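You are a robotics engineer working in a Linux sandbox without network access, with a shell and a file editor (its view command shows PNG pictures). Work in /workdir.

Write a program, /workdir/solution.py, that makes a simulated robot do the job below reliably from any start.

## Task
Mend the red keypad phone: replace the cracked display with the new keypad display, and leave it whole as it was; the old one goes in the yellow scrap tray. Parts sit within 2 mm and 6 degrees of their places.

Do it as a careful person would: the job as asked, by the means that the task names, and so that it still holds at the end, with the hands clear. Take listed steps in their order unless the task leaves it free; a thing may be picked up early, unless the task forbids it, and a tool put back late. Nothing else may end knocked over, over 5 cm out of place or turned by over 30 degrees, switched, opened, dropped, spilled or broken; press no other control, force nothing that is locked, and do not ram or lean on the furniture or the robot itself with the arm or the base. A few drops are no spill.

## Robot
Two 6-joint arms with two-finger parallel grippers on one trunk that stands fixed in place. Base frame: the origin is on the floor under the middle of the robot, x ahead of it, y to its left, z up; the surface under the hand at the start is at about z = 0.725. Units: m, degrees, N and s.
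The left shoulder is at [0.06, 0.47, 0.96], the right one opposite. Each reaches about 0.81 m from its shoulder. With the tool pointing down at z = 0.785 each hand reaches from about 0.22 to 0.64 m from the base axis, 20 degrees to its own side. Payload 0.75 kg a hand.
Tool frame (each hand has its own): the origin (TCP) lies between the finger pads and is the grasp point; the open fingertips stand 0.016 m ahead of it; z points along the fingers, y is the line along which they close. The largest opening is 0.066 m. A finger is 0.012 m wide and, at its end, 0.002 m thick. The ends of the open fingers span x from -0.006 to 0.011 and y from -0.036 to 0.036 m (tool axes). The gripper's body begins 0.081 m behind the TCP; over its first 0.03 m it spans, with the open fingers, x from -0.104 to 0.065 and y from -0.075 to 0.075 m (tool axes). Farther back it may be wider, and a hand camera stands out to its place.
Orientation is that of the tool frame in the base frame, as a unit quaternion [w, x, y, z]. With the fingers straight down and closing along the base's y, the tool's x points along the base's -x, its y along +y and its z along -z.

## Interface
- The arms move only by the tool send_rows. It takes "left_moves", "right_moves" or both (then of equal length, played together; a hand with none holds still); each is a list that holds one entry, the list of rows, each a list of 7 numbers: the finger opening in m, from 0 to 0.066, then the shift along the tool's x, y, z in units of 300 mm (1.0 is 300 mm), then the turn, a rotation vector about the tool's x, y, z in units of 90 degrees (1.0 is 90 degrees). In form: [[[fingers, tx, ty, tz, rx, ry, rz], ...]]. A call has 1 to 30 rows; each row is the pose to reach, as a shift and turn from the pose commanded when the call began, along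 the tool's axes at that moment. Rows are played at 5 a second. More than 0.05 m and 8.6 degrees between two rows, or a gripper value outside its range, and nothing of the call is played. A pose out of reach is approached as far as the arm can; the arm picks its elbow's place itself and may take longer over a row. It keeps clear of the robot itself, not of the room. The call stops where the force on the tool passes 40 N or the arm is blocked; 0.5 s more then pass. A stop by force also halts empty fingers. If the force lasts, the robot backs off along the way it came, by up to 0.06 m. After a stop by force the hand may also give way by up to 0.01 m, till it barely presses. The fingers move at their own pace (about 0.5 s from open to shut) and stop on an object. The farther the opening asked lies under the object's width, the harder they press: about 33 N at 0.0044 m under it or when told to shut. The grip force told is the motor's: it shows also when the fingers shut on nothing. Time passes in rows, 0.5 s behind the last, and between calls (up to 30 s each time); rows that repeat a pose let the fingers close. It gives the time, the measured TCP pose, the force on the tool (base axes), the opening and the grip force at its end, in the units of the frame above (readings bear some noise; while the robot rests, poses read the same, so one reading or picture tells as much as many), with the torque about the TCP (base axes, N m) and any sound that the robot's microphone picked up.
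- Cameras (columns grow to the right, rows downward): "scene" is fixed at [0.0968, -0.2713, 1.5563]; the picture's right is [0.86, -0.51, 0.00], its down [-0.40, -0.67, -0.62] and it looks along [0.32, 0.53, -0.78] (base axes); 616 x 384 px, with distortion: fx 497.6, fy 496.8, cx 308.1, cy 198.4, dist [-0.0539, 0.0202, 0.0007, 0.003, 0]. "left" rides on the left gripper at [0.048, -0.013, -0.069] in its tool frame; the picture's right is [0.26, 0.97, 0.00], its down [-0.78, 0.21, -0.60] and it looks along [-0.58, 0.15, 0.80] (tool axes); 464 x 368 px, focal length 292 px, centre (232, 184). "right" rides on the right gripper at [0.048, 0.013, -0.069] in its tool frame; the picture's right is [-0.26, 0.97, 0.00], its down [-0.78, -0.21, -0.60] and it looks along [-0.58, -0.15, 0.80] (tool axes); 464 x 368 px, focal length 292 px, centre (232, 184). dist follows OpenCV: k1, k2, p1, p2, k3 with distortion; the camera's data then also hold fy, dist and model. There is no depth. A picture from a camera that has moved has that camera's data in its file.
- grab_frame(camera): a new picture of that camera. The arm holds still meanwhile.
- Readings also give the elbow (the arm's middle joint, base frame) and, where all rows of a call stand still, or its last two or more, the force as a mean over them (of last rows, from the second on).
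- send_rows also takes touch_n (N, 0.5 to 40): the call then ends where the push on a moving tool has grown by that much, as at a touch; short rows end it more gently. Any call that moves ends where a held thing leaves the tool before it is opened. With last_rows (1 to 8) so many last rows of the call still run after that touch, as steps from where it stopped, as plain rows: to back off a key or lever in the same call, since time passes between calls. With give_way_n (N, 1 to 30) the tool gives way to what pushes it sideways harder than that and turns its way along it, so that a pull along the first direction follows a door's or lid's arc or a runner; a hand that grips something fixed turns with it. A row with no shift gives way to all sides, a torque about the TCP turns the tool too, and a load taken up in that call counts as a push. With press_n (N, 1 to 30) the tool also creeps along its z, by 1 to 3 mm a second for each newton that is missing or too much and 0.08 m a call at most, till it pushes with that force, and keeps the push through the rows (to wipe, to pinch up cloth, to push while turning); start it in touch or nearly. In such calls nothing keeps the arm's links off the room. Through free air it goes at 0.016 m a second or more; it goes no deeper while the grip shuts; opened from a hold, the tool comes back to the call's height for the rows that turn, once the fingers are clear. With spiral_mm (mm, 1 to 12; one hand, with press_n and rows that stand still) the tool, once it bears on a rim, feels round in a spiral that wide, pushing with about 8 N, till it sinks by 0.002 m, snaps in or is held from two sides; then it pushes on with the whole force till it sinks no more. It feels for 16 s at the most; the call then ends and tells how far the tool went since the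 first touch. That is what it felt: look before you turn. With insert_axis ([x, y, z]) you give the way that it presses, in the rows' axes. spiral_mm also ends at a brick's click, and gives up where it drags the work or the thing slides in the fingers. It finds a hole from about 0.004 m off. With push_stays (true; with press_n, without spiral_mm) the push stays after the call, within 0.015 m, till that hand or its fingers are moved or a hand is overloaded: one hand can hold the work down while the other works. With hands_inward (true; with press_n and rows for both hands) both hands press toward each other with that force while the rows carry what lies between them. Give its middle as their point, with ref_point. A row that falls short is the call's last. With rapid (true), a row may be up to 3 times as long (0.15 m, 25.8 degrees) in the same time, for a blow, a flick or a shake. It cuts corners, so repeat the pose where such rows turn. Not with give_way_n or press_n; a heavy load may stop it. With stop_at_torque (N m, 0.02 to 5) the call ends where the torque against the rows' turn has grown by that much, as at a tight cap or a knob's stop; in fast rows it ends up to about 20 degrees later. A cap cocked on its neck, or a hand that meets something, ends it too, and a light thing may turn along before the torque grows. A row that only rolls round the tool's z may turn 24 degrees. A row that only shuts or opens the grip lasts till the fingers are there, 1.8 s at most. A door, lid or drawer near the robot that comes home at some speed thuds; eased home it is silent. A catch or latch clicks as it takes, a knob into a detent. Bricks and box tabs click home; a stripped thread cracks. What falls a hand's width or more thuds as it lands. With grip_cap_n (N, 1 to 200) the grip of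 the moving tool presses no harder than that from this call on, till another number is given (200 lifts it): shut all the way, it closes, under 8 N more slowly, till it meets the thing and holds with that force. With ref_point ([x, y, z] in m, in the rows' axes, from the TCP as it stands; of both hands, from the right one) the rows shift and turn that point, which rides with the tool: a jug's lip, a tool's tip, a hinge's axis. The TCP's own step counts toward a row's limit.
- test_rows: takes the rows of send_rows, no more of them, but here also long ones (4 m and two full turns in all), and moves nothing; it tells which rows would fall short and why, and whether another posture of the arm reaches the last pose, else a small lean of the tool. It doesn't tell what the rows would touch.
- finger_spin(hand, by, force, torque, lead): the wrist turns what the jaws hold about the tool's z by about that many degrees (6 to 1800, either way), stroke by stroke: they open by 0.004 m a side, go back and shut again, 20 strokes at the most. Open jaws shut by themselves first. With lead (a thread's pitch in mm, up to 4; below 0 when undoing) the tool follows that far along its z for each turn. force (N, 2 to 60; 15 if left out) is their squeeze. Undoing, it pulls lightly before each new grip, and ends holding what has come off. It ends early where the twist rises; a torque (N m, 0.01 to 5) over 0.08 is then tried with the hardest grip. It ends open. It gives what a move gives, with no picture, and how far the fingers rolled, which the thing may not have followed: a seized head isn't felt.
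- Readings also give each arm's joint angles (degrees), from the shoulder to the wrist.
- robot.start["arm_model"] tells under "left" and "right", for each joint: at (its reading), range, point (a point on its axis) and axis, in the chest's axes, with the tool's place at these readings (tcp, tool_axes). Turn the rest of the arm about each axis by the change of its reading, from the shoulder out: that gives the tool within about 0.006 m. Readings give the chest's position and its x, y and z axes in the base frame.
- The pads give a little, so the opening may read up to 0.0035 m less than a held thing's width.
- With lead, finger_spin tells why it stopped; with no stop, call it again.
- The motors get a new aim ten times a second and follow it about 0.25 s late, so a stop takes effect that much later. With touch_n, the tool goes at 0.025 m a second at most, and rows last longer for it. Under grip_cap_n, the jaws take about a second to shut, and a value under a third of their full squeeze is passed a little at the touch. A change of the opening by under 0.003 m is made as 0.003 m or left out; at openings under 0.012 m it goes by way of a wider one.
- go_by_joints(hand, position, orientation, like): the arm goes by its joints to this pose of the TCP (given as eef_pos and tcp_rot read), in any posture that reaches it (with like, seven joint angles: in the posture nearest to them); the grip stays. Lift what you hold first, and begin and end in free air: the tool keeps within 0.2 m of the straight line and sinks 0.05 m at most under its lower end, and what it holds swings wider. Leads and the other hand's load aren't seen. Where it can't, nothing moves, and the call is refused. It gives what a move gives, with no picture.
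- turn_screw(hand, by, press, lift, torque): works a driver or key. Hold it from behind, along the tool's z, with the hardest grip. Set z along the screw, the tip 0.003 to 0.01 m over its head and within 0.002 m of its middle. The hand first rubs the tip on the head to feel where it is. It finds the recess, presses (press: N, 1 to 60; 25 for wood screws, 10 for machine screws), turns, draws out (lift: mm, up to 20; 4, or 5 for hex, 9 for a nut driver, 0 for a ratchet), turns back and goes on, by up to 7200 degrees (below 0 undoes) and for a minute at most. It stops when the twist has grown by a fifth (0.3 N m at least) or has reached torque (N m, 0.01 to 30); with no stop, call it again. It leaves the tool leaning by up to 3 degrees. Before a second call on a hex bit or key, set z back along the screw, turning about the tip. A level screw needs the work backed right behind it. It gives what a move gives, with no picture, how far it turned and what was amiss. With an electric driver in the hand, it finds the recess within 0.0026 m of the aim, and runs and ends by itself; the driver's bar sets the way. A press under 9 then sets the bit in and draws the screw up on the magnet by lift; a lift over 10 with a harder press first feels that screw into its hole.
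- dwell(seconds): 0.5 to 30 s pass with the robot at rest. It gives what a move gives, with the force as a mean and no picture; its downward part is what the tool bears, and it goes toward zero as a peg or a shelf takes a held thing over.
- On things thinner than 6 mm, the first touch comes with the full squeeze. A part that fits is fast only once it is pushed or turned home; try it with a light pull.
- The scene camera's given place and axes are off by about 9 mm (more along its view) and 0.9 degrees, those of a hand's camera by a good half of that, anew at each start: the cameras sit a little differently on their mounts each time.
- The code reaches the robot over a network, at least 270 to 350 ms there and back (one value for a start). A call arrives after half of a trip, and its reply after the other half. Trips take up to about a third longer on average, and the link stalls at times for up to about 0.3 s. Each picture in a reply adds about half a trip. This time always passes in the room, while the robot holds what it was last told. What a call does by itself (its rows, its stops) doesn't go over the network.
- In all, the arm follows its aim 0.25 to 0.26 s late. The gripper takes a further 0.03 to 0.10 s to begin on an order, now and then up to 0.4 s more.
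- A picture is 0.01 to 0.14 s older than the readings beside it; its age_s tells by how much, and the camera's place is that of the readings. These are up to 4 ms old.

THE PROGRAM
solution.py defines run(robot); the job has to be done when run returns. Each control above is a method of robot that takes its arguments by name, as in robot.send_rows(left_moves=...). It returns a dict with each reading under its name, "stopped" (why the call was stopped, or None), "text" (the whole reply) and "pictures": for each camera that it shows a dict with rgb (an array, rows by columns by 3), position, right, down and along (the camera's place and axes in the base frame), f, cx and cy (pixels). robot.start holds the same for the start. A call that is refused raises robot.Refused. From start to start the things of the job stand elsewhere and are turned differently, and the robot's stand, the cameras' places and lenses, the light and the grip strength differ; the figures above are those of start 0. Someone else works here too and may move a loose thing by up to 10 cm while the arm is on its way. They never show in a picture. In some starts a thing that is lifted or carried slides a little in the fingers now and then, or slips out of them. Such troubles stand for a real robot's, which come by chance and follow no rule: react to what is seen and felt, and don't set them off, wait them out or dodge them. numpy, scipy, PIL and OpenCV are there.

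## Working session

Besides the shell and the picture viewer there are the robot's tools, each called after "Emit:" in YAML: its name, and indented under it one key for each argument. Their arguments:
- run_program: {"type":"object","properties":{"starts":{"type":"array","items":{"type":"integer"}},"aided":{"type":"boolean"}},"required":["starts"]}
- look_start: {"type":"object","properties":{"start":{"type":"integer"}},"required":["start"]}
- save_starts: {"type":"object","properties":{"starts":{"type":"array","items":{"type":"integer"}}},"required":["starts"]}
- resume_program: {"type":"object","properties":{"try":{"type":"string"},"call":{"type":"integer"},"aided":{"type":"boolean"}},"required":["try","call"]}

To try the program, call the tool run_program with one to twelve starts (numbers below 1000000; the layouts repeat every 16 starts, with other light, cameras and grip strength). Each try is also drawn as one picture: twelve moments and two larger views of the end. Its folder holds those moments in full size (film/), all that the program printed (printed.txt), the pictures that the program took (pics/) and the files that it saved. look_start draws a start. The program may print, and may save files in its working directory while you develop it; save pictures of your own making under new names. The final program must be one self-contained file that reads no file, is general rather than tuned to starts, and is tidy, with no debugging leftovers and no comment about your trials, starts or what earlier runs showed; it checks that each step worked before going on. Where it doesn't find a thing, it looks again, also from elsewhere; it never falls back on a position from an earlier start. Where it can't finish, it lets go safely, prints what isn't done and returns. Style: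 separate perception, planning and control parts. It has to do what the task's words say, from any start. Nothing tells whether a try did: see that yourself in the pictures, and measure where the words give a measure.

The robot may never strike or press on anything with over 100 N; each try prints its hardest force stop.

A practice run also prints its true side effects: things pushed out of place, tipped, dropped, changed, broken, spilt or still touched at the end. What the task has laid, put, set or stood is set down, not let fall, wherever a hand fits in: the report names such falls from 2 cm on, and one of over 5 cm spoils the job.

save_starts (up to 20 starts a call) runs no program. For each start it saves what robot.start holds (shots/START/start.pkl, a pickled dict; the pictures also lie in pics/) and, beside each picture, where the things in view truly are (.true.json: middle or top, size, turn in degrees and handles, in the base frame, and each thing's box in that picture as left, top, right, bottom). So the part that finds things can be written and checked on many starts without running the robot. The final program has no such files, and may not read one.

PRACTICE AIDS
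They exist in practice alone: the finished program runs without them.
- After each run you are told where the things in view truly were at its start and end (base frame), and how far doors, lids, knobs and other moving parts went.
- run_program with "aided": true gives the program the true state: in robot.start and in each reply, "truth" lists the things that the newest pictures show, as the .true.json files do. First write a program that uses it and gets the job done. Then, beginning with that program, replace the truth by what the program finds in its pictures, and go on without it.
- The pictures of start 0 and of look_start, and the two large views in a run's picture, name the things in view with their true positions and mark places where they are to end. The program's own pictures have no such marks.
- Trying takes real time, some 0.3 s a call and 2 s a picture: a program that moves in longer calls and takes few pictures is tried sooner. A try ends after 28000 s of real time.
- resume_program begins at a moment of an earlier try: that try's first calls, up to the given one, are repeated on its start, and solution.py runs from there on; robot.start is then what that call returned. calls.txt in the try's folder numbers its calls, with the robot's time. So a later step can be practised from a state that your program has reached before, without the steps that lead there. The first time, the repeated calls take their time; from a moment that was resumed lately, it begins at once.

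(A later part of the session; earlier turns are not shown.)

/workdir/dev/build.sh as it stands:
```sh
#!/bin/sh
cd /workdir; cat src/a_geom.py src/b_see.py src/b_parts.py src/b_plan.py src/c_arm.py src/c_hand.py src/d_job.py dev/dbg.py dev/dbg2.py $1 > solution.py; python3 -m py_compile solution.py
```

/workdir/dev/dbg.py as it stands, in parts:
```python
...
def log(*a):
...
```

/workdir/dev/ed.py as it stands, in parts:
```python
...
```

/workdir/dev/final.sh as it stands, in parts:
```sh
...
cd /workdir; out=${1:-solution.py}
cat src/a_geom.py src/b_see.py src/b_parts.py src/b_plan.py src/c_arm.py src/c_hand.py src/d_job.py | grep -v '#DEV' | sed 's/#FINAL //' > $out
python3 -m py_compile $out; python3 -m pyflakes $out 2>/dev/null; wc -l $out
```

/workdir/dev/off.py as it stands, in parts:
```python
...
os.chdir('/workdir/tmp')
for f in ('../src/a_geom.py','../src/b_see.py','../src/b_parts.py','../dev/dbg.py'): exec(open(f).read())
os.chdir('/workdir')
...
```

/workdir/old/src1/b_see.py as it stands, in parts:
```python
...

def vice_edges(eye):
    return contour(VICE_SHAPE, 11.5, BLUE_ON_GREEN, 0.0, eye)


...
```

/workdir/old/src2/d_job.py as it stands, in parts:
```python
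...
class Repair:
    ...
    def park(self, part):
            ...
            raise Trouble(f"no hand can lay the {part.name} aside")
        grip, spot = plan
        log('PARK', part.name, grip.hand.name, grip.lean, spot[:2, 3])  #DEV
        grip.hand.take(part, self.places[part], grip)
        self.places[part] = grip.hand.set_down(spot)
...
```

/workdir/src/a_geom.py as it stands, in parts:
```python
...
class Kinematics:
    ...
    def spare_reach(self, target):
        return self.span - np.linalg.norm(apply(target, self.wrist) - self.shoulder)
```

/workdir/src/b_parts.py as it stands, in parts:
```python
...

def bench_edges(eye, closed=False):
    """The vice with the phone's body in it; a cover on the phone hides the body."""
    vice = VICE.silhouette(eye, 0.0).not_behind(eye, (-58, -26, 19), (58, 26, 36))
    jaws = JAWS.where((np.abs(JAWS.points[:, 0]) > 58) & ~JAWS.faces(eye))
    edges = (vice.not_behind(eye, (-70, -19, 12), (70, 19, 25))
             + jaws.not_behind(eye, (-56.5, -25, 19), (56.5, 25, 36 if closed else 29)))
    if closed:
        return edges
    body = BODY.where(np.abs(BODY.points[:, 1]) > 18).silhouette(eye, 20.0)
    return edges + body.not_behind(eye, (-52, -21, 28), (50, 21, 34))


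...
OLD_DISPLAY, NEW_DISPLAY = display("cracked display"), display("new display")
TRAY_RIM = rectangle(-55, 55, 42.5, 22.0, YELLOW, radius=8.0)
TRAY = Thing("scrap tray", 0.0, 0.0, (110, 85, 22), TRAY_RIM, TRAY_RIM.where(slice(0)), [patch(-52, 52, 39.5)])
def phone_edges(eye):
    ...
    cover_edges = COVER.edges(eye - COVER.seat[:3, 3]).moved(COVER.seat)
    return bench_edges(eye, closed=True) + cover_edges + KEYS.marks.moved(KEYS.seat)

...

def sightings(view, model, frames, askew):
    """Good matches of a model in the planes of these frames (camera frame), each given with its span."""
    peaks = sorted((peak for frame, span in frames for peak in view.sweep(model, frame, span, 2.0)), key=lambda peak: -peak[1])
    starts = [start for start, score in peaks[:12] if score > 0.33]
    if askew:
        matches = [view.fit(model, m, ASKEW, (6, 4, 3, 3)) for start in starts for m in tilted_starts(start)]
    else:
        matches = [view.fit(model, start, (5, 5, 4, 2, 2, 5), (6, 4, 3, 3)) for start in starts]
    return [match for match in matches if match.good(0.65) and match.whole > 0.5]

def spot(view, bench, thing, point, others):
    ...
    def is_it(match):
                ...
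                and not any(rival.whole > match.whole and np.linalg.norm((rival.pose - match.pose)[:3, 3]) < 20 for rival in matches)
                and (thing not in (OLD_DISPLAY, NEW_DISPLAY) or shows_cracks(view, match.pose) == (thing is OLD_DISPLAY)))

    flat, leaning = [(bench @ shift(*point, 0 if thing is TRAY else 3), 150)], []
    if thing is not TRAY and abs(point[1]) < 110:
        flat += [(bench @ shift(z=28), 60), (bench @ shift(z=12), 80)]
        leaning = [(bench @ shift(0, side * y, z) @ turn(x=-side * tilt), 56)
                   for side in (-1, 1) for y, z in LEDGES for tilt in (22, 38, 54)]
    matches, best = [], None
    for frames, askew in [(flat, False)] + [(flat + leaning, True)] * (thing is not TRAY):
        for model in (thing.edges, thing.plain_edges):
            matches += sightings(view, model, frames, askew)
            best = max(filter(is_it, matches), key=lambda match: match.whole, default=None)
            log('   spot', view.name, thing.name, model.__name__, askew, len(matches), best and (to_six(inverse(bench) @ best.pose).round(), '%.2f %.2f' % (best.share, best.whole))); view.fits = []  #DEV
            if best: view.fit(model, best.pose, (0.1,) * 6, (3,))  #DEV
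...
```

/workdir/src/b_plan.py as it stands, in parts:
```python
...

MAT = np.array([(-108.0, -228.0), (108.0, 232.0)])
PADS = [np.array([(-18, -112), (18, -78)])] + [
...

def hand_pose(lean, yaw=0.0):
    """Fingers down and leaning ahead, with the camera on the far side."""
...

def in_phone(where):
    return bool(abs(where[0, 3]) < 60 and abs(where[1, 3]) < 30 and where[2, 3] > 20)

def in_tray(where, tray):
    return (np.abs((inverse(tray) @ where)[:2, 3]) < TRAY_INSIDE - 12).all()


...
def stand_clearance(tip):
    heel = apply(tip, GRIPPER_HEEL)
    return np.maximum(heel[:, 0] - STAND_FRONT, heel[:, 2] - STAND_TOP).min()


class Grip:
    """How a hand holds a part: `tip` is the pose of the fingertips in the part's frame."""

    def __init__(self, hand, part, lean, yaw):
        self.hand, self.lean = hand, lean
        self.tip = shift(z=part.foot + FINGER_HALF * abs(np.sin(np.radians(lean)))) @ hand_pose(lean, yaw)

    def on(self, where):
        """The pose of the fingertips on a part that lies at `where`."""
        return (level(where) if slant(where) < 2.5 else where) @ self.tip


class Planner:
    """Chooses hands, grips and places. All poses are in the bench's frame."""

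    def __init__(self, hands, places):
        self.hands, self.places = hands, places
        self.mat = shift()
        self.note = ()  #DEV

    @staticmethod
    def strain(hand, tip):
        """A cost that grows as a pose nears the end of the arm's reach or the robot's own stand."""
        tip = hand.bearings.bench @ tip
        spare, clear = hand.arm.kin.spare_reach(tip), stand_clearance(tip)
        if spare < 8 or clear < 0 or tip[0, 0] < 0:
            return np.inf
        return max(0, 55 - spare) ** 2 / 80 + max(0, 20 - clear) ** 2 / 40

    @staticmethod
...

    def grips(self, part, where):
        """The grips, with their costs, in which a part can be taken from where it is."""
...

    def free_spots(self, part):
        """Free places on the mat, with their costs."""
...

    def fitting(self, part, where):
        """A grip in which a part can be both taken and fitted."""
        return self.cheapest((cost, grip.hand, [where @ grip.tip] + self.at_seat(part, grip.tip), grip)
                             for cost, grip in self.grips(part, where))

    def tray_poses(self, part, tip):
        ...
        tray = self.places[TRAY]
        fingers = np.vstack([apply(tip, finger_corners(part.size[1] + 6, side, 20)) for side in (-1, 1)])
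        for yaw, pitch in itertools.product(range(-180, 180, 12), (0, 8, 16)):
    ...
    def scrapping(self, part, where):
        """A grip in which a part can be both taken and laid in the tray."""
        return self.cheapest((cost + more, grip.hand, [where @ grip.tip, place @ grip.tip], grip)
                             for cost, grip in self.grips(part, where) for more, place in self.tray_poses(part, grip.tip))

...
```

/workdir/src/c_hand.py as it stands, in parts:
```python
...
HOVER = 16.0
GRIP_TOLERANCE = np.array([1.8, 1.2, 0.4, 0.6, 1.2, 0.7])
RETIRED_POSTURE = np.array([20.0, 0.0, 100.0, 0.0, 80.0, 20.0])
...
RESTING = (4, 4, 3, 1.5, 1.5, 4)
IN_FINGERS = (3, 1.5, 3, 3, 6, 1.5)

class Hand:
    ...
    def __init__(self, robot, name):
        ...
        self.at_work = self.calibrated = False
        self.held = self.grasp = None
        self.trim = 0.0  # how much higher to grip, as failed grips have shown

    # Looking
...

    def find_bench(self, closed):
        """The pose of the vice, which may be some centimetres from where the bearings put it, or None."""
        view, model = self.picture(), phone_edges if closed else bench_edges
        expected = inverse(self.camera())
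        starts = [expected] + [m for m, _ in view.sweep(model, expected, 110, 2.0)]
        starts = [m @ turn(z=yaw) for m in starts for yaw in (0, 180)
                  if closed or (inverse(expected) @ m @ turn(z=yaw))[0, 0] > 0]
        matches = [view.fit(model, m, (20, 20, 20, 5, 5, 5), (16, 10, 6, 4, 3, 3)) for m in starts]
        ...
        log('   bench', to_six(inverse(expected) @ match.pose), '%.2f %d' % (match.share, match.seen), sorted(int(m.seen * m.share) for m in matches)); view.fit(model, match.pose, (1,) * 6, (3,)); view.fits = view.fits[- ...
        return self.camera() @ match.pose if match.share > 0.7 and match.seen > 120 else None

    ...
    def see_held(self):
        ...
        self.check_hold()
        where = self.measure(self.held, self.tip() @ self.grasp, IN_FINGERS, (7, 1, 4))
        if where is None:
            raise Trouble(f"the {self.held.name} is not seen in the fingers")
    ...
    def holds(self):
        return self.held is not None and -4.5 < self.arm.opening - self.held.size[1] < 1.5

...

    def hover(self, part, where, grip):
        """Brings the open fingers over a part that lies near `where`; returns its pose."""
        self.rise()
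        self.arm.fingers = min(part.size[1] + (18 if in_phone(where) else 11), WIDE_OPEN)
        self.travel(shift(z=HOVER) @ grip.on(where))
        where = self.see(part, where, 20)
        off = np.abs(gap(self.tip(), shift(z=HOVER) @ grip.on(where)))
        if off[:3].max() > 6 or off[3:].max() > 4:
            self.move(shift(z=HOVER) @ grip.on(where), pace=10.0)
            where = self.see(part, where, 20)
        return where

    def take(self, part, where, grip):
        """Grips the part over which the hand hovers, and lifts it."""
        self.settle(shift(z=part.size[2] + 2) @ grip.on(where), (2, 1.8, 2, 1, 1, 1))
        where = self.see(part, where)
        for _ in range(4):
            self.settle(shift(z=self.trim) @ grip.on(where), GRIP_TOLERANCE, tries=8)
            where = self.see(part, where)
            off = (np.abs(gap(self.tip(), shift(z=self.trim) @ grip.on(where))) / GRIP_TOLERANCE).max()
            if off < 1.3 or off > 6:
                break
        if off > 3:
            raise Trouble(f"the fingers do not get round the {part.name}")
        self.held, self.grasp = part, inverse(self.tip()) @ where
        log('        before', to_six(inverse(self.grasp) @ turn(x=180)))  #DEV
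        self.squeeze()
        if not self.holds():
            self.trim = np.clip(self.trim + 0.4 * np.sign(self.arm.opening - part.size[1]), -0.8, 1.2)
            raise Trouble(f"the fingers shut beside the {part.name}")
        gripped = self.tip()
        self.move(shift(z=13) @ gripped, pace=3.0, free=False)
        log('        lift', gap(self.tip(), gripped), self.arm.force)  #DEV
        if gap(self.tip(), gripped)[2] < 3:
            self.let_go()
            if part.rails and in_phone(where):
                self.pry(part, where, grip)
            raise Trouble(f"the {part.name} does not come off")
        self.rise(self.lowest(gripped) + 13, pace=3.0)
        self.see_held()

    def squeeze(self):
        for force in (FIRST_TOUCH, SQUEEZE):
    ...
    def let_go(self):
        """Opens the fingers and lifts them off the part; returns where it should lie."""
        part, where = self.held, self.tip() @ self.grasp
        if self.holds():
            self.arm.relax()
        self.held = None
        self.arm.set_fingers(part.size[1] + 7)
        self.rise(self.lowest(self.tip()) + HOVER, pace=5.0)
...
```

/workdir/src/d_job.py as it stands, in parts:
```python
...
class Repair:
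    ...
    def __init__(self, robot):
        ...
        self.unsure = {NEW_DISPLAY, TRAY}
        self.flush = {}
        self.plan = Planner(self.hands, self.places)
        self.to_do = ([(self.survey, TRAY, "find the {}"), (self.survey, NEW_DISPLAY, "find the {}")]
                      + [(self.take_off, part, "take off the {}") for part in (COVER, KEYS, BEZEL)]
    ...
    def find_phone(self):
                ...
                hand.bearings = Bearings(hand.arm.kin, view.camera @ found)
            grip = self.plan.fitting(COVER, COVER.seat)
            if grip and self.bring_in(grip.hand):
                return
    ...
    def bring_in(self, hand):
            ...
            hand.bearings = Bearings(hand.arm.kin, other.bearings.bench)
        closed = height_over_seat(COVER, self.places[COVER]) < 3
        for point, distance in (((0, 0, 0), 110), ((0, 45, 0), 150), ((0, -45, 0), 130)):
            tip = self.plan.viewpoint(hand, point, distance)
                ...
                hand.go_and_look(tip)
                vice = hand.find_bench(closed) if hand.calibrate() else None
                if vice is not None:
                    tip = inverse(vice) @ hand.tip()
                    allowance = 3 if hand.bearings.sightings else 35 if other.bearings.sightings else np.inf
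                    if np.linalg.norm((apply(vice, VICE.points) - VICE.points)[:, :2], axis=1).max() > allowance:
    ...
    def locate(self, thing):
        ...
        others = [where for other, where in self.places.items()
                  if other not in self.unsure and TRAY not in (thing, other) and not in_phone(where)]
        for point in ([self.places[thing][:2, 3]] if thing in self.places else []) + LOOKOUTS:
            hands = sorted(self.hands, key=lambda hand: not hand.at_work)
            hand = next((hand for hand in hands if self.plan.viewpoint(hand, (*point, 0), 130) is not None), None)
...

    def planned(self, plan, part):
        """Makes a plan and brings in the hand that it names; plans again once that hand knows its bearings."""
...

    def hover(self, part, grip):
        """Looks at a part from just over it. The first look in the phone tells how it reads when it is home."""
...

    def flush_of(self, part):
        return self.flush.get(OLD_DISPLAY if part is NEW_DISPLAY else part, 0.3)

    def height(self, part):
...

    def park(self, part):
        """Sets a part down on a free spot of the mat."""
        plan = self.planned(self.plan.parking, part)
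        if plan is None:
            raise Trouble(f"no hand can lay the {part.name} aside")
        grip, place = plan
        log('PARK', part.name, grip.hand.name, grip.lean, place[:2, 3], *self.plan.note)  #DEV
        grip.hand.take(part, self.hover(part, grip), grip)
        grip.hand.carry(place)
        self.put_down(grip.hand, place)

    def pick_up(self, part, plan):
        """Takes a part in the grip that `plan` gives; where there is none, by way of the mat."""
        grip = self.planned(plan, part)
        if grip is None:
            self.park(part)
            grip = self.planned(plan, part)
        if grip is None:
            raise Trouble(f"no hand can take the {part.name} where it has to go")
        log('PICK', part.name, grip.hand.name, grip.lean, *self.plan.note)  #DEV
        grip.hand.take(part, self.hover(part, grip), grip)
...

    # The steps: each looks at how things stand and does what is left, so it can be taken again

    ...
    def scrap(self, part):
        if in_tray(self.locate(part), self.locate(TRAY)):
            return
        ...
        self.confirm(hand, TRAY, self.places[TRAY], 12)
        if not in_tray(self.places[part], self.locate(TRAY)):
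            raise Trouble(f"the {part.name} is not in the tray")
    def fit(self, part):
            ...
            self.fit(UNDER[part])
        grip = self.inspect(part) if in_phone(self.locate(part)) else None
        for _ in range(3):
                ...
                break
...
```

```bash
cd /workdir; python3 - <<'E'
import sys; sys.path.insert(0,'dev')
from ed import sub
sub('src/b_parts.py','''def sightings(view, model, frames, askew):
    """Good matches of a model in the planes of these frames (camera frame), each given with its span."""
    peaks = sorted((peak for frame, span in frames for peak in view.sweep(model, frame, span, 2.0)), key=lambda peak: -peak[1])
    starts = [start for start, score in peaks[:12] if score > 0.33]
    if askew:
        matches = [view.fit(model, m, ASKEW, (6, 4, 3, 3)) for start in starts for m in tilted_starts(start)]
    else:
        matches = [view.fit(model, start, (5, 5, 4, 2, 2, 5), (6, 4, 3, 3)) for start in starts]
    return''','''def sightings(view, model, frames, sigma):
    """Good matches of a model in the planes of these frames (camera frame), each given with its span."""
    peaks = sorted((peak for frame, span in frames for peak in view.sweep(model, frame, span, 2.0)), key=lambda peak: -peak[1])
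    starts = [start for start, score in peaks[:12] if score > 0.33]
    if sigma is ASKEW:
        starts = [m for start in starts for m in tilted_starts(start)]
    matches = [view.fit(model, start, sigma, (6, 4, 3, 3)) for start in starts]
    return''')
sub('src/b_parts.py','''    flat, leaning = [(bench @ shift(*point, 0 if thing is TRAY else 3), 150)], []
    if thing is not TRAY and abs(point[1]) < 110:
        flat += [(bench @ shift(z=28), 60), (bench @ shift(z=12), 80)]
        leaning = [(bench @ shift(0, side * y, z) @ turn(x=-side * tilt), 56)
                   for side in (-1, 1) for y, z in LEDGES for tilt in (22, 38, 54)]
    matches, best = [], None
    for frames, askew in [(flat, False)] + [(flat + leaning, True)] * (thing is not TRAY):
        for model in (thing.edges, thing.plain_edges):
            matches += sightings(view, model, frames, askew)
''','''    flat, leaning = [(bench @ shift(*point, 3), 150)], []
    if abs(point[1]) < 110:
        flat += [(bench @ shift(z=28), 60), (bench @ shift(z=12), 80)]
        leaning = [(bench @ shift(0, side * y, z) @ turn(x=-side * tilt), 56)
                   for side in (-1, 1) for y, z in LEDGES for tilt in (22, 38, 54)]
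    searches = [(flat, (5, 5, 6, 2, 2, 5)), (flat + leaning, ASKEW)]
    if thing is TRAY:
        searches = [([(bench @ shift(*point), 150)], (5, 5, 1.5, 2, 2, 5))]
    matches, best = [], None
    for frames, sigma in searches:
        for model in (thing.edges, thing.plain_edges):
            matches += sightings(view, model, frames, sigma)
''')
sub('src/b_parts.py',"model.__name__, askew,","model.__name__, sigma is ASKEW,")

s=open('src/b_plan.py').read()
a=s.index('MAT = np.array'); b=s.index('def hand_pose')
s=s[:a]+'''class Snag(Trouble):
    """The fingers did not get hold of a part."""


MAT = patch(-108, 108, 230, 2)
PADS = [patch(-18, 18, 17, -95)] + [patch(x - 15, x + 15, 13, y) for x in (-50, 50) for y in (100, 185)]
GROUND = [Solid(patch(-999, 999, 999), -4.0), Solid(MAT, 0.0)] + [Solid(pad, 7.0) for pad in PADS]
FIXTURE = [Solid(patch(-80, 80, 42), 11.5), Solid(patch(-68.5, 68.5, 17), 23.4), Solid(patch(-55.6, 55.6, BODY_HALF), 28.3)]
TRAY_INSIDE, TRAY_FLOOR = TRAY.solid.holes[0][1], 4.0
GRIPPER_FACE = np.array([(x, y, -97.0) for x in np.linspace(-107.4, 62, 8) for y in np.linspace(-75, 75, 7)])
STAND_FRONT, STAND_TOP = 210.0, 836.0
WORKING_POSTURE = np.array([45.0, 20.0, 80.0, -20.0, 50.0, -130.0])
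LEANS, LOOSE_LEANS = range(-12, 37, 3), range(-36, 49, 6)
DEEPEST_FOOT, LEAST_BITE = 0.3, 1.2


'''+s[b:]
s=s.replace('''def in_tray(where, tray):
    return (np.abs((inverse(tray) @ where)[:2, 3]) < TRAY_INSIDE - 12).all()
''','''def near_seat(part, where):
    """Whether a part lies in or just on its place in the phone."""
    return (np.abs(to_six(inverse(part.seat) @ where)) < (4, 3, 6, 6, 6, 8)).all()


def in_tray(part, where, tray):
    return covers(TRAY.solid.area, apply(inverse(tray) @ where, part.corners), 1.0).all()
''')
s=s.replace('''    heel = apply(tip, GRIPPER_HEEL)
    return np.maximum(heel[:, 0] - STAND_FRONT, heel[:, 2] - STAND_TOP).min()''','''    face = apply(tip, GRIPPER_FACE)
    return np.maximum(face[:, 0] - STAND_FRONT, face[:, 2] - STAND_TOP).min()''')
a=s.index('class Grip:'); b=s.index('class Planner')
s=s[:a]+'''class Grip:
    """How a hand holds a part: `tip` is the pose of the fingertips in the part's frame; they come `play` clear of each side."""

    def __init__(self, hand, pinch, lean, yaw, foot, play):
        self.hand, self.pinch, self.lean = hand, pinch, lean
        self.tip = pinch.frame @ shift(z=foot + FINGER_HALF * abs(np.sin(np.radians(lean)))) @ hand_pose(lean, yaw)
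        self.opening = min(pinch.width + 2 * play, WIDE_OPEN)

    def on(self, where, height=0.0):
        """The pose of the fingertips on a part that lies at `where`, or `height` over it on their way down."""
        tip = (level(where) if slant(where) < 2.5 else where) @ self.tip
        return shift(*(height * unit((0, 0, 1) - tip[2, 1] * tip[:3, 1]))) @ tip


'''+s[b:]
s=s.replace('''        self.mat = shift()
''','''        self.mat = shift()
        self.snags = []  # fingertip poses in which a grip has failed
''')
s=s.replace('''        """A cost that grows as a pose nears the end of the arm's reach or the robot's own stand."""
        tip = hand.bearings.bench @ tip
        spare, clear = hand.arm.kin.spare_reach(tip), stand_clearance(tip)
        if spare < 8 or clear < 0 or tip[0, 0] < 0:
            return np.inf
        return max(0, 55 - spare) ** 2 / 80 + max(0, 20 - clear) ** 2 / 40
''','''        """A cost that grows as a pose nears the end of the arm's reach or of the wrist's roll, or the robot's own stand."""
        tip, kin = hand.bearings.bench @ tip, hand.arm.kin
        spare, swing = kin.spare_reach(tip), kin.swing(tip)
        clear = stand_clearance(tip) if spare >= 8 and -10 < swing < 165 else -1
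        if clear < 0:
            return np.inf
        return max(0, 55 - spare) ** 2 / 80 + max(0, 20 - clear) ** 2 / 40 + max(0, swing - 100) / 10
''')
a=s.index('    def grips(self'); b=s.index('    def free_spots')
s=s[:a]+'''    def clearance(self, points, part, margin=1.5):
        """How high the lowest of these points stands over whatever is under it, leaving out `part`."""
        placed = [(shift(), FIXTURE), (self.mat, GROUND), (self.places[TRAY], [Solid(TRAY.solid.area, TRAY_FLOOR)])]
        placed += [(where, [thing.solid]) for thing, where in self.places.items() if thing is not part]
        return min(solid.clearance(local, margin).min()
                   for where, solids in placed for local in [apply(inverse(where), points)] for solid in solids)

    def grounded(self, part, where):
        """A part's pose, raised by as much as it seems to be sunk into what it lies on."""
        return shift(z=np.clip(-self.clearance(apply(where, part.corners[:4]), part, -1.5), 0, 3)) @ where

    def finger_room(self, part, where, grip):
        """How high the open fingers stand over what lies round a part; the gripper's body must stay well clear."""
        tip = grip.on(where)
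        if self.clearance(apply(tip, GRIPPER_FACE), part, 12.0) < 8:
            return -np.inf
        return self.clearance(apply(tip, finger_points(grip.opening, (0, 4, 10, 20, 35, 55))), part)

    def snags_at(self, tip):
        return sum(np.linalg.norm((tip - snag)[:2, 3]) < 9 and abs(tip[:3, 1] @ snag[:3, 1]) > 0.8 for snag in self.snags)

    def grips(self, part, where):
        """The grips across a part's middle, with their costs, in which it can be taken from where it is."""
        seated, rests = near_seat(part, where), self.grounded(part, where)
        for hand, lean, yaw in itertools.product(self.hands, LEANS, (0, 180)):
            grip = Grip(hand, part.pinches[0], lean, yaw, part.foot, 9.0 if seated else 5.5)
            if self.strain(hand, grip.on(where)) == np.inf or self.snags_at(grip.on(where)) > (2 if seated else 0):
                continue
            if seated or (slant(where) < 6 and self.finger_room(part, rests, grip) > -0.8):
                yield (lean - 10) ** 2 / 40, grip

    def loose_grips(self, part, where):
        """The best grips of any kind, with their costs, for a part that leans or is hemmed in."""
        rests, options = self.grounded(part, where), []
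        for hand, pinch, lean, yaw, play in itertools.product(self.hands, part.pinches, LOOSE_LEANS, (0, 180), (5.0, 3.0)):
            deepest = Grip(hand, pinch, lean, yaw, DEEPEST_FOOT, play)
            tip = deepest.on(where)
            strain = self.strain(hand, tip)
            room = self.finger_room(part, rests, deepest) if strain < np.inf else -np.inf
            if room > -np.inf:
                foot = DEEPEST_FOOT + max(0.0, 0.7 - room)
                cost = (10 * np.clip(3.0 - (part.flank - foot), 0, 6) + 25 * self.snags_at(tip) + (lean - 10) ** 2 / 80
                        + 30 * abs(tip[2, 1]) + abs(pinch.frame[0, 3]) / 3 + 8 / play + max(0.0, 2.0 - room))
                options.append((cost + strain, cost, Grip(hand, pinch, lean, yaw, min(foot, part.flank - LEAST_BITE), play)))
        options.sort(key=lambda option: option[0])
        reached = ((cost, grip) for _, cost, grip in options if self.reaches(grip.hand, grip.on(where), 4.0))
        return list(itertools.islice(reached, 30))

'''+s[b:]
a=s.index('    def free_spots'); b=s.index('    def fitting')
s=s[:a]+'''    def free_spots(self, part, yaw):
        """Free places on the mat for a part turned by `yaw`, with their costs."""
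        onto_mat = inverse(self.mat)
        rooms = [room_for(thing, onto_mat @ where) for thing, where in self.places.items()
                 if thing is not part and not in_phone(where)]
        solid = PADS + [box_round(apply(onto_mat, VICE.points))] + [body for body, _ in rooms]
        crowding, needs = part.size[0] / 9, room_for(part, turn(z=yaw))
        for x, y in itertools.product(range(-80, 81, 10), range(-207, 209, 5)):
            body, fingers = (box + (x, y) for box in needs)
            if (covers(MAT, body, 0.01).all() and not any(overlap(body, box) or overlap(fingers, box) for box in solid)
                    and not any(overlap(body, box) for _, box in rooms)):
                yield np.hypot(x, y) / 25 + (crowding if y < 0 else 0), self.mat @ shift(x, y) @ turn(z=yaw)

    @staticmethod
    def at_seat(part, tip):
        return [part.seat @ tip, part.seat @ turn(y=part.tilt) @ tip]

    def spot_among(self, part, where, grips, yaw, back=False):
        """One of these grips, and a spot on the mat; unless the part stays turned, one from which it can go on later."""
        onward = self.scrapping if part is OLD_DISPLAY else self.fitting
        spots = list(self.free_spots(part, yaw))
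        while grips and spots:
            plan = self.cheapest(
                (cost + far, grip.hand, [grip.on(where), spot @ grip.tip] + back * self.at_seat(part, grip.tip), (grip, spot))
                for cost, grip in grips for far, spot in spots)
            if plan is None:
                break
            note = self.note  #DEV
            if self.finger_room(part, plan[1], plan[0]) > -0.5 and (yaw or onward(part, plan[1])):
                self.note = note  #DEV
                return plan
            spots = [(far, spot) for far, spot in spots if np.linalg.norm((spot - plan[1])[:2, 3]) > 18]
        return None

    def parking(self, part, where):
        """A grip, and a spot on the mat. A part that is turned too far is brought round in two goes."""
        back = near_seat(part, where) and part is not OLD_DISPLAY
        plan = self.spot_among(part, where, list(self.grips(part, where)), 0, back)
        if plan is None:
            grips = self.loose_grips(part, where)
            plan = self.spot_among(part, where, grips, 0) or self.spot_among(part, where, grips, heading(where) / 2)
        return plan

'''+s[b:]
s=s.replace("grip.hand, [where @ grip.tip] + self.at_seat","grip.hand, [grip.on(where)] + self.at_seat")
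s=s.replace("grip.hand, [where @ grip.tip, place @ grip.tip]","grip.hand, [grip.on(where), place @ grip.tip]")
s=s.replace("np.vstack([apply(tip, finger_corners(part.size[1] + 6, side, 20)) for side in (-1, 1)])","apply(tip, finger_points(part.size[1] + 6, (0, 20)))")
open('src/b_plan.py','w').write(s)
sub('src/a_geom.py','''        return self.span - np.linalg.norm(apply(target, self.wrist) - self.shoulder)
''','''        return self.span - np.linalg.norm(apply(target, self.wrist) - self.shoulder)

    def swing(self, target):
        """How far (degrees) the camera's side of the hand is turned outward from pointing away from the shoulder."""
        away = target[:2, 3] - self.shoulder[:2]
        outward = np.sign(self.shoulder[1]) * (away[0] * target[1, 0] - away[1] * target[0, 0])
        return np.degrees(np.arctan2(outward, away @ target[:2, 0]))
''')
E
cat tmp/pl.py
```

```text
import os,json,glob; os.chdir('/workdir/tmp'); open('log.txt','w').close()
exec(open('/workdir/solution.py').read())
class Fake: Refused=KeyError
for i in (0,1,2,4,5,6,8,9,10,11,12,13):
    _BEAT[0]=time.time()
    r=Fake(); r.start=pickle.load(open(f'/workdir/shots/{i}/start.pkl','rb'))
    T=json.load(open(glob.glob(f'/workdir/shots/{i}/pics/*scene.true.json')[0])); T=T if isinstance(T,list) else T['things']; T={t['name']:t for t in T}
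    c=np.array(T['phone vice']['centre'])*1000; c[2]=729; J=Repair(r); t0=time.time()
    for h in J.hands: h.bearings=Bearings(h.arm.kin,shift(*c))
    t=T['yellow scrap tray']; J.places[TRAY]=shift(*(np.array(t['centre'][:2])*1000-c[:2]))@turn(z=t['yaw']+90); J.places[NEW_DISPLAY]=shift(0,-95,7)
    out=[]
    def work(h):
        for o in J.hands: o.at_work=o is h
    for p in (COVER,KEYS,BEZEL):
        g,s=J.plan.parking(p,p.seat); J.places[p]=s; work(g.hand); out.append('%s%d(%d,%d)'%(g.hand.name[0],g.lean,*s[:2,3]))
    g=J.plan.scrapping(OLD_DISPLAY,OLD_DISPLAY.seat); out.append(g and '%s%d'%(g.hand.name[0],g.lean)); g and work(g.hand)
    for p in (NEW_DISPLAY,BEZEL,KEYS,COVER):
        g=J.plan.fitting(p,J.places[p]); out.append(g and '%s%d'%(g.hand.name[0],g.lean)); g and work(g.hand)
    print(i,c[:2],out,'%.1fs'%(time.time()-t0),flush=True)
```

```bash
cd /workdir; python3 - <<'E'
import sys; sys.path.insert(0,'dev')
from ed import sub
P='src/b_plan.py'
sub(P,'''        """A grip in which a part can be both taken and fitted."""
        return self.cheapest((cost, grip.hand, [grip.on(where)] + self.at_seat(part, grip.tip), grip)
''','''        """A grip in which a part can be both taken and fitted, and its place in the phone."""
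        return self.cheapest((cost, grip.hand, [grip.on(where)] + self.at_seat(part, grip.tip), (grip, part.seat))
''')
sub(P,'''        """A grip in which a part can be both taken and laid in the tray."""
        return self.cheapest((cost + more, grip.hand, [grip.on(where), place @ grip.tip], grip)
''','''        """A grip in which a part can be both taken and laid in the tray, and its place there."""
        return self.cheapest((cost + more, grip.hand, [grip.on(where), place @ grip.tip], (grip, place))
''')
H='src/c_hand.py'
sub(H,"GRIP_TOLERANCE = np.array([1.8, 1.2, 0.4, 0.6, 1.2, 0.7])","GRIP_TOLERANCE = np.array([1.5, 1.2, 0.4, 0.6, 1.0, 0.7])")
sub(H,"IN_FINGERS = (3, 1.5, 3, 3, 6, 1.5)","IN_FINGERS = np.array([3, 1.5, 3, 3, 6, 1.5])")
sub(H,'''        self.held = self.grasp = None
        self.trim = 0.0  # how much higher to grip, as failed grips have shown
''','''        self.held = self.pinch = self.grasp = None
        self.trim = 0.0  # how much higher to grip in the phone, as failed grips have shown
''')
sub(H,'''    def find_bench(self, closed):
        """The pose of the vice, which may be some centimetres from where the bearings put it, or None."""
        view, model = self.picture(), phone_edges if closed else bench_edges
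''','''    def find_bench(self, first):
        """The pose of the vice, which may be some centimetres from where the bearings put it, or None.

        The `first` time, the closed phone tells which way round it stands.
        """
        view, model = self.picture(), phone_edges if first else vice_edges
''')
sub(H,"if closed or (inverse","if first or (inverse")
sub(H,"if match.share > 0.7 and match.seen > 120 else None","if match.good(0.7 if first else 0.6) and match.seen > 120 else None")
sub(H,'''        where = self.measure(self.held, self.tip() @ self.grasp, IN_FINGERS, (7, 1, 4))
''','''        axes = np.abs(self.pinch.frame[:3, :3])
        sigma = np.r_[axes @ IN_FINGERS[:3], axes @ IN_FINGERS[3:]]
        where = self.measure(self.held, self.tip() @ self.grasp, sigma, axes @ (7.1, 2.1, 4.1))
''')
sub(H,"-4.5 < self.arm.opening - self.held.size[1] < 1.5","-4.5 - self.pinch.tab < self.arm.opening - self.pinch.width < 1.5")
s=open(H).read()
a=s.index('    def hover(self'); b=s.index('    def squeeze')
s=s[:a]+'''    def hover(self, part, where, grip):
        """Brings the open fingers over a part that lies near `where`; returns its pose, at once if it lies much otherwise."""
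        self.rise()
        self.arm.fingers = grip.opening
        self.travel(grip.on(where, HOVER))
        expected, where = where, self.see(part, where, 20)
        off = np.abs(gap(self.tip(), grip.on(where, HOVER)))
        if (off[:3].max() > 6 or off[3:].max() > 4) and alike(where, expected):
            self.move(grip.on(where, HOVER), pace=10.0)
            where = self.see(part, where, 20)
        return where

    def close_in(self, part, where, grip):
        """Brings the open fingers down round a part; returns its pose."""
        self.settle(grip.on(where, part.size[2] + 2), (2, 1.8, 2, 1, 1, 1))
        where = self.see(part, where)
        trim = self.trim if near_seat(part, where) else 0.0
        for hopeless in (6, 3, 3, 3):
            self.settle(grip.on(where, trim), GRIP_TOLERANCE, tries=8)
            where = self.see(part, where)
            off = (np.abs(gap(self.tip(), grip.on(where, trim))) / GRIP_TOLERANCE).max()
            if off < 1.3 or off > hopeless:
                break
        if off > 3:
            raise Snag(f"the fingers do not get round the {part.name}")
        return where

    def take(self, part, where, grip):
        """Grips the part over which the hand hovers, and lifts it."""
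        where = self.close_in(part, where, grip)
        self.held, self.pinch, self.grasp = part, grip.pinch, inverse(self.tip()) @ where
        log('        before', to_six(inverse(self.grasp) @ turn(x=180)))  #DEV
        self.squeeze()
        if not self.holds():
            if near_seat(part, where):
                self.trim = np.clip(self.trim + 0.4 * np.sign(self.arm.opening - grip.pinch.width), -0.8, 1.2)
            raise Snag(f"the fingers shut beside the {part.name}")
        gripped = self.tip()
        self.move(shift(z=13) @ gripped, pace=3.0, free=False)
        log('        lift', gap(self.tip(), gripped), self.arm.force)  #DEV
        if gap(self.tip(), gripped)[2] < 3:
            self.let_go()
            if part.rails and near_seat(part, where) and grip.pinch is part.pinches[0]:
                self.pry(part, where, grip)
            raise Snag(f"the {part.name} does not come off")
        self.rise(self.lowest(gripped) + 13, pace=3.0)
        self.see_held()

'''+s[b:]
s=s.replace('''        part, where = self.held, self.tip() @ self.grasp
        if self.holds():
            self.arm.relax()
        self.held = None
        self.arm.set_fingers(part.size[1] + 7)''','''        where = self.tip() @ self.grasp
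        if self.holds():
            self.arm.relax()
        self.held = None
        self.arm.set_fingers(self.pinch.width + 7)''')
open(H,'w').write(s)
sub(P,'''def in_phone(where):''','''def alike(a, b, most=(25, 25, 6, 8, 8, 15)):
    """Whether two poses differ by less than `most` (mm and degrees)."""
    return (np.abs(gap(a, b)) < most).all()


def in_phone(where):''')
sub(P,"    return (np.abs(to_six(inverse(part.seat) @ where)) < (4, 3, 6, 6, 6, 8)).all()","    return alike(where, part.seat, (4, 3, 6, 6, 6, 8))")
sub('src/b_parts.py','''def bench_edges(eye, closed=False):
    """The vice with the phone's body in it; a cover on the phone hides the body."""
    vice = VICE.silhouette(eye, 0.0).not_behind(eye, (-58, -26, 19), (58, 26, 36))
    jaws = JAWS.where((np.abs(JAWS.points[:, 0]) > 58) & ~JAWS.faces(eye))
    edges = (vice.not_behind(eye, (-70, -19, 12), (70, 19, 25))
             + jaws.not_behind(eye, (-56.5, -25, 19), (56.5, 25, 36 if closed else 29)))
    if closed:
        return edges
    body = BODY.where(np.abs(BODY.points[:, 1]) > 18).silhouette(eye, 20.0)
    return edges + body.not_behind(eye, (-52, -21, 28), (50, 21, 34))
''','''def vice_edges(eye, phone_top=36.0):
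    """The vice, as far as the phone in it leaves it in sight."""
    vice = VICE.silhouette(eye, 0.0).not_behind(eye, (-58, -26, 19), (58, 26, 36))
    jaws = JAWS.where((np.abs(JAWS.points[:, 0]) > 58) & ~JAWS.faces(eye))
    return vice.not_behind(eye, (-70, -19, 12), (70, 19, 25)) + jaws.not_behind(eye, (-56.5, -25, 19), (56.5, 25, phone_top))


def bench_edges(eye):
    """The vice with the phone's body in it."""
    body = BODY.where(np.abs(BODY.points[:, 1]) > 18).silhouette(eye, 20.0)
    return vice_edges(eye, 29.0) + body.not_behind(eye, (-52, -21, 28), (50, 21, 34))
''')
sub('src/b_parts.py',"bench_edges(eye, closed=True)","vice_edges(eye)")
J='src/d_job.py'
sub(J,'''            grip = self.plan.fitting(COVER, COVER.seat)
            if grip and self.bring_in(grip.hand):''','''            plan = self.plan.fitting(COVER, COVER.seat)
            if plan and self.bring_in(plan[0].hand):''')
sub(J,'''        closed = height_over_seat(COVER, self.places[COVER]) < 3
''','''        first = not hand.bearings.sightings and not other.bearings.sightings
''')
sub(J,"hand.find_bench(closed)","hand.find_bench(first)")
sub(J,"allowance = 3 if hand.bearings.sightings else 35 if other.bearings.sightings else np.inf","allowance = np.inf if first else 3 if hand.bearings.sightings else 35")
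sub(J,'''                  if other not in self.unsure and TRAY not in (thing, other) and not in_phone(where)]
        for point in ([self.places[thing][:2, 3]] if thing in self.places else []) + LOOKOUTS:
''','''                  if other not in self.unsure and TRAY not in (thing, other) and {thing, other} != DISPLAYS and not in_phone(where)]
        aside = next(self.asides)
        for point in ([self.places[thing][:2, 3]] if thing in self.places else []) + LOOKOUTS:
            point = point + aside
''')
sub(J,'''        self.flush = {}
''','''        self.flush = {}
        self.asides = itertools.cycle(np.array([(0, 0), (0, 0), (0, 0), (20, 15), (-20, -15), (0, 0), (15, -25), (-15, 25)]))
''')
sub('src/b_parts.py','TRAY_RIM = rect','DISPLAYS = {OLD_DISPLAY, NEW_DISPLAY}\nTRAY_RIM = rect')
sub('src/b_parts.py','thing not in (OLD_DISPLAY, NEW_DISPLAY) or','thing not in DISPLAYS or')
s=open(J).read()
a=s.index('    def planned(self'); b=s.index('    def flush_of')
s=s[:a]+'''    def reach_for(self, part, plan):
        """Brings a hand over a part as `plan` has it; returns the grip and the place to go to, or None and None.

        The plan is made anew once that hand has its bearings, and whenever the part is seen to lie otherwise.
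        """
        for _ in range(6):
            expected = self.locate(part)
            grip, place = plan(part, expected) or (None, None)
            if grip is None:
                return None, None
            if not grip.hand.at_work:
                self.use(grip.hand)
                continue
            log('PLAN', plan.__name__, part.name, grip.hand.name, 'pinch', part.pinches.index(grip.pinch), 'lean', grip.lean, 'z %.1f' % grip.tip[2, 3], 'op %d' % grip.opening, to_six(place)[[0, 1, 5]], *self.plan.note)  #DEV
            where = self.places[part] = grip.hand.hover(part, expected, grip)
            if part is not NEW_DISPLAY and height_over_seat(part, where) < 1.4:
                self.flush.setdefault(part, corner_heights(part, where))
            if alike(where, expected, (3.5, 3.5, 3, 4, 4, 6)):
                return grip, place
        raise Trouble(f"the {part.name} is never seen the same way twice")

    def take(self, part, grip):
        try:
            grip.hand.take(part, self.places[part], grip)
        except Snag:
            self.plan.snags.append(grip.on(self.places[part]))
            raise
        self.plan.snags.clear()

'''+s[b:]
a=s.index('    def park(self'); b=s.index('    # The steps')
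s=s[:a]+'''    def park(self, part):
        """Sets a part down on a free spot of the mat."""
        grip, place = self.reach_for(part, self.plan.parking)
        if grip is None:
            raise Trouble(f"no hand can lay the {part.name} aside")
        self.take(part, grip)
        grip.hand.carry(place)
        self.put_down(grip.hand, place)

    def pick_up(self, part, plan):
        """Takes a part in the grip that `plan` gives; where there is none, by way of the mat."""
        for _ in range(3):
            grip, _ = self.reach_for(part, plan)
            if grip:
                self.take(part, grip)
                return grip
            self.park(part)
        raise Trouble(f"no hand can take the {part.name} where it has to go")

'''+s[b:]
s=s.replace('''        grip = self.inspect(part) if in_phone(self.locate(part)) else None
        for _ in range(3):
            if self.height(part) < (UNSNAPPED if part.rails else FLUSH):''','''        grip = self.reach_for(part, self.plan.fitting)[0] if near_seat(part, self.locate(part)) else None
        for _ in range(3):
            if grip and self.height(part) < (UNSNAPPED if part.rails else FLUSH):''')
s=s.replace("if in_tray(self.locate(part), self.locate(TRAY)):","if in_tray(part, self.locate(part), self.locate(TRAY)):")
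s=s.replace("if not in_tray(self.places[part], self.locate(TRAY)):","if not in_tray(part, self.places[part], self.locate(TRAY)):")
s=s.replace('''    def flush_of(self, part):
''','''    def flush_of(self, part):
        """How a part's corners read when it is home, as the first close look in the phone has told."""
''')
open(J,'w').write(s)
sub(P,'''        placed = [(shift(), FIXTURE), (self.mat, GROUND), (self.places[TRAY], [Solid(TRAY.solid.area, TRAY_FLOOR)])]
        placed += [(where, [thing.solid]) for thing, where in self.places.items() if thing is not part]
''','''        placed = [(shift(), FIXTURE), (self.mat, GROUND)] + [
            (where, [thing.solid] + [TRAY_BOTTOM] * (thing is TRAY)) for thing, where in self.places.items() if thing is not part]
''')
sub(P,'''GRIPPER_FACE =''','''TRAY_BOTTOM = Solid(TRAY.solid.area, TRAY_FLOOR)
GRIPPER_FACE =''')
E
sed -i 's/g=J.plan.scrapping(OLD_DISPLAY,OLD_DISPLAY.seat);/g=J.plan.scrapping(OLD_DISPLAY,OLD_DISPLAY.seat); g=g and g[0];/; s/g=J.plan.fitting(p,J.places\[p\]);/g=J.plan.fitting(p,J.places[p]); g=g and g[0];/' tmp/pl.py
dev/build.sh dev/m0.py; python3 tmp/pl.py
```

```text
0 [370. 170.] ['l9(0,143)', 'l3(0,203)', 'l12(0,78)', 'l9', 'l9', 'l9', 'l3', 'l9'] 1.1s
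1 [470.  70.] ['l9(0,143)', 'l9(0,203)', 'l21(-60,-92)', 'l27', 'l30', 'l21', 'l9', 'l9'] 0.8s
2 [370.  20.] ['l9(0,143)', 'l3(0,203)', 'l12(0,78)', 'r18', 'r18', 'l9', 'l3', 'l9'] 1.4s
4 [320.  20.] ['l3(20,143)', 'l0(10,203)', 'l-6(0,78)', 'r9', 'r-3', 'l-6', 'l0', 'l3'] 1.2s
5 [370. 120.] ['l9(0,143)', 'l3(0,203)', 'l12(0,78)', 'l15', 'l9', 'l9', 'l3', 'l9'] 1.1s
6 [420.  70.] ['l9(0,143)', 'l9(0,203)', 'l12(0,78)', 'l-6', 'l21', 'l9', 'l9', 'l9'] 2.6s
8 [370. -30.] ['l18(0,143)', 'l9(0,203)', 'l24(0,78)', 'r9', 'r9', 'r21', 'l9', 'l18'] 1.5s
9 [470. -30.] ['l33(0,143)', 'r15(-80,-77)', 'r24(60,-77)', 'r21', 'r24', 'r24', 'r15', 'l33'] 1.1s
10 [520. 120.] ['l12(0,143)', 'l9(0,203)', 'l15(-70,-92)', 'l27', 'l27', 'l15', 'l9', 'l12'] 0.7s
11 [420. 120.] ['l9(0,143)', 'l9(0,203)', 'l9(-60,-97)', 'l24', 'l9', 'l9', 'l9', 'l9'] 0.8s
12 [420. 170.] ['l9(0,143)', 'l9(0,203)', 'l9(-60,-97)', 'l15', 'l9', 'l9', 'l9', 'l9'] 0.8s
13 [420. -30.] ['l24(0,143)', 'l21(0,203)', 'r15(60,-97)', 'r9', 'r15', 'r15', 'l21', 'l24'] 2.3s
```

```bash
cd /workdir; python3 - <<'E'
import sys; sys.path.insert(0,'dev')
from ed import sub
P='src/b_plan.py'
sub(P,"def finger_room(self, part, where, grip):","def finger_room(self, part, where, grip, opening=None):")
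sub(P,"finger_points(grip.opening, (0, 4","finger_points(opening or grip.opening, (0, 4")
sub(P,'''            if self.finger_room(part, plan[1], plan[0]) > -0.5 and (yaw or onward(part, plan[1])):
''','''            grip, spot = plan
            if self.finger_room(part, spot, grip, grip.pinch.width + RELEASE) > -0.5 and (yaw or onward(part, spot)):
''')
sub(P,"spots = [(far, spot) for far, spot in spots if np.linalg.norm((spot - plan[1])[:2, 3]) > 18]","spots = [(far, other) for far, other in spots if np.linalg.norm((other - spot)[:2, 3]) > 18]")
sub(P,"DEEPEST_FOOT, LEAST_BITE = 0.3, 1.2","DEEPEST_FOOT, LEAST_BITE, RELEASE = 0.3, 1.2, 7.0")
sub('src/c_hand.py',"self.pinch.width + 7","self.pinch.width + RELEASE")
E
dev/build.sh dev/m0.py; python3 tmp/pl.py
cat > tmp/pl2.py <<'E'
import os,json,glob; os.chdir('/workdir/tmp'); open('log.txt','w').close()
exec(open('/workdir/solution.py').read())
class Fake: Refused=KeyError
cases=[(OLD_DISPLAY,(19.4,-49.1,9.2,24,2,-9.5)),(BEZEL,(12,112,8.3,2.4,0,0)),(OLD_DISPLAY,(20,-61,0,0,0,0)),(BEZEL,(10,40,19,-25,0,0)),(KEYS,(-20,38,19,-35,0,10)),(COVER,(0,53,6,-14,0,3)),(COVER,(0,67,0,0,0,0)),(NEW_DISPLAY,(0,-60,0,0,0,170)),(BEZEL,(0,70,0,0,0,80)),(BEZEL,(0,70,0,0,0,-80)),(COVER,(-50,-130,0,0,0,20))]
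for i in (0,1,4,9,10):
    r=Fake(); r.start=pickle.load(open(f'/workdir/shots/{i}/start.pkl','rb'))
    T=json.load(open(glob.glob(f'/workdir/shots/{i}/pics/*scene.true.json')[0])); T=T if isinstance(T,list) else T['things']; T={t['name']:t for t in T}
    c=np.array(T['phone vice']['centre'])*1000; c[2]=729
    print(i,c)
    for p,six in cases:
        _BEAT[0]=time.time()
        J=Repair(r); t0=time.time()
        for h in J.hands: h.bearings=Bearings(h.arm.kin,shift(*c))
        t=T['yellow scrap tray']; J.places[TRAY]=shift(*(np.array(t['centre'][:2])*1000-c[:2]))@turn(z=t['yaw']+90); J.places[NEW_DISPLAY]=shift(0,-95,7)
        J.hands[0].at_work=True
        if p is not COVER: J.places[COVER]=shift(0,143)
        if p not in (COVER,KEYS) and six[1]!=70: J.places[KEYS]=shift(0,73)
        w=J.places[p]=to_pose(np.array(six,float))
        f=(J.plan.scrapping if p is OLD_DISPLAY else J.plan.fitting)(p,w)
        r_=J.plan.parking(p,w)
        if r_:
            g,s=r_; print('   ',p.name[:7],six,'direct' if f else '-',g.hand.name,'pinch',p.pinches.index(g.pinch),'lean',g.lean,'z %.1f'%g.tip[2,3],'op',g.opening,'room %.1f'%J.plan.finger_room(p,w,g),'swing %d'%g.hand.arm.kin.swing(g.hand.bearings.bench@g.on(w)),to_six(s)[[0,1,5]],J.plan.note[0],'%.1fs'%(time.time()-t0),flush=True)
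        else: print('   ',p.name[:7],six,'NONE','%.1fs'%(time.time()-t0),len(J.plan.loose_grips(p,w)))
E
python3 tmp/pl2.py
```

```text
0 [370. 170.] ['l9(0,143)', 'l3(0,73)', 'l9(0,203)', 'l9', 'l9', 'l9', 'l3', 'l9'] 0.6s
1 [470.  70.] ['l9(0,143)', 'l9(0,73)', 'l15(0,203)', 'l27', 'l30', 'l15', 'l9', 'l9'] 0.6s
2 [370.  20.] ['l9(0,143)', 'l3(0,73)', 'l9(0,203)', 'r18', 'r18', 'l9', 'l3', 'l9'] 0.8s
4 [320.  20.] ['l3(20,143)', 'l0(10,73)', 'l-6(0,203)', 'r9', 'r-3', 'l-6', 'l0', 'l3'] 0.6s
5 [370. 120.] ['l9(0,143)', 'l3(0,73)', 'l9(0,203)', 'l15', 'l9', 'l9', 'l3', 'l9'] 0.6s
6 [420.  70.] ['l9(0,143)', 'l9(0,73)', 'l9(0,203)', 'l-6', 'l21', 'l9', 'l9', 'l9'] 1.2s
8 [370. -30.] ['l18(0,143)', 'l9(0,73)', 'l21(0,203)', 'r9', 'r9', 'l21', 'l9', 'l18'] 0.8s
9 [470. -30.] ['l33(0,143)', 'r15(-60,-77)', 'r24(60,-77)', 'r21', 'r24', 'r24', 'r15', 'l33'] 0.6s
10 [520. 120.] ['l12(0,143)', 'l9(0,73)', 'l15(0,203)', 'l27', 'l27', 'l15', 'l9', 'l12'] 0.6s
11 [420. 120.] ['l9(0,143)', 'l9(0,73)', 'l9(0,203)', 'l24', 'l9', 'l9', 'l9', 'l9'] 0.6s
12 [420. 170.] ['l9(0,143)', 'l9(0,73)', 'l9(0,203)', 'l15', 'l9', 'l9', 'l9', 'l9'] 0.6s
13 [420. -30.] ['l24(0,143)', 'l21(0,73)', 'r15(60,-77)', 'r9', 'r15', 'r15', 'l15', 'l24'] 1.4s
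0 [370. 170. 729.]
    cracked (19.4, -49.1, 9.2, 24, 2, -9.5) - left pinch 5 lean 6 z 0.8 op 61.0 room 3.1 swing 125 [-60. -72.   0.] cost 18.2 0.6sTraceback (most recent call last):
  File "/workdir/tmp/pl2.py", line 20, in <module>
    r_=J.plan.parking(p,w)
  File "<string>", line 868, in parking
  File "<string>", line 852, in spot_among
  File "<string>", line 775, in cheapest
  File "<string>", line 853, in <genexpr>
TypeError: can't multiply sequence by non-int of type 'numpy.bool'
```

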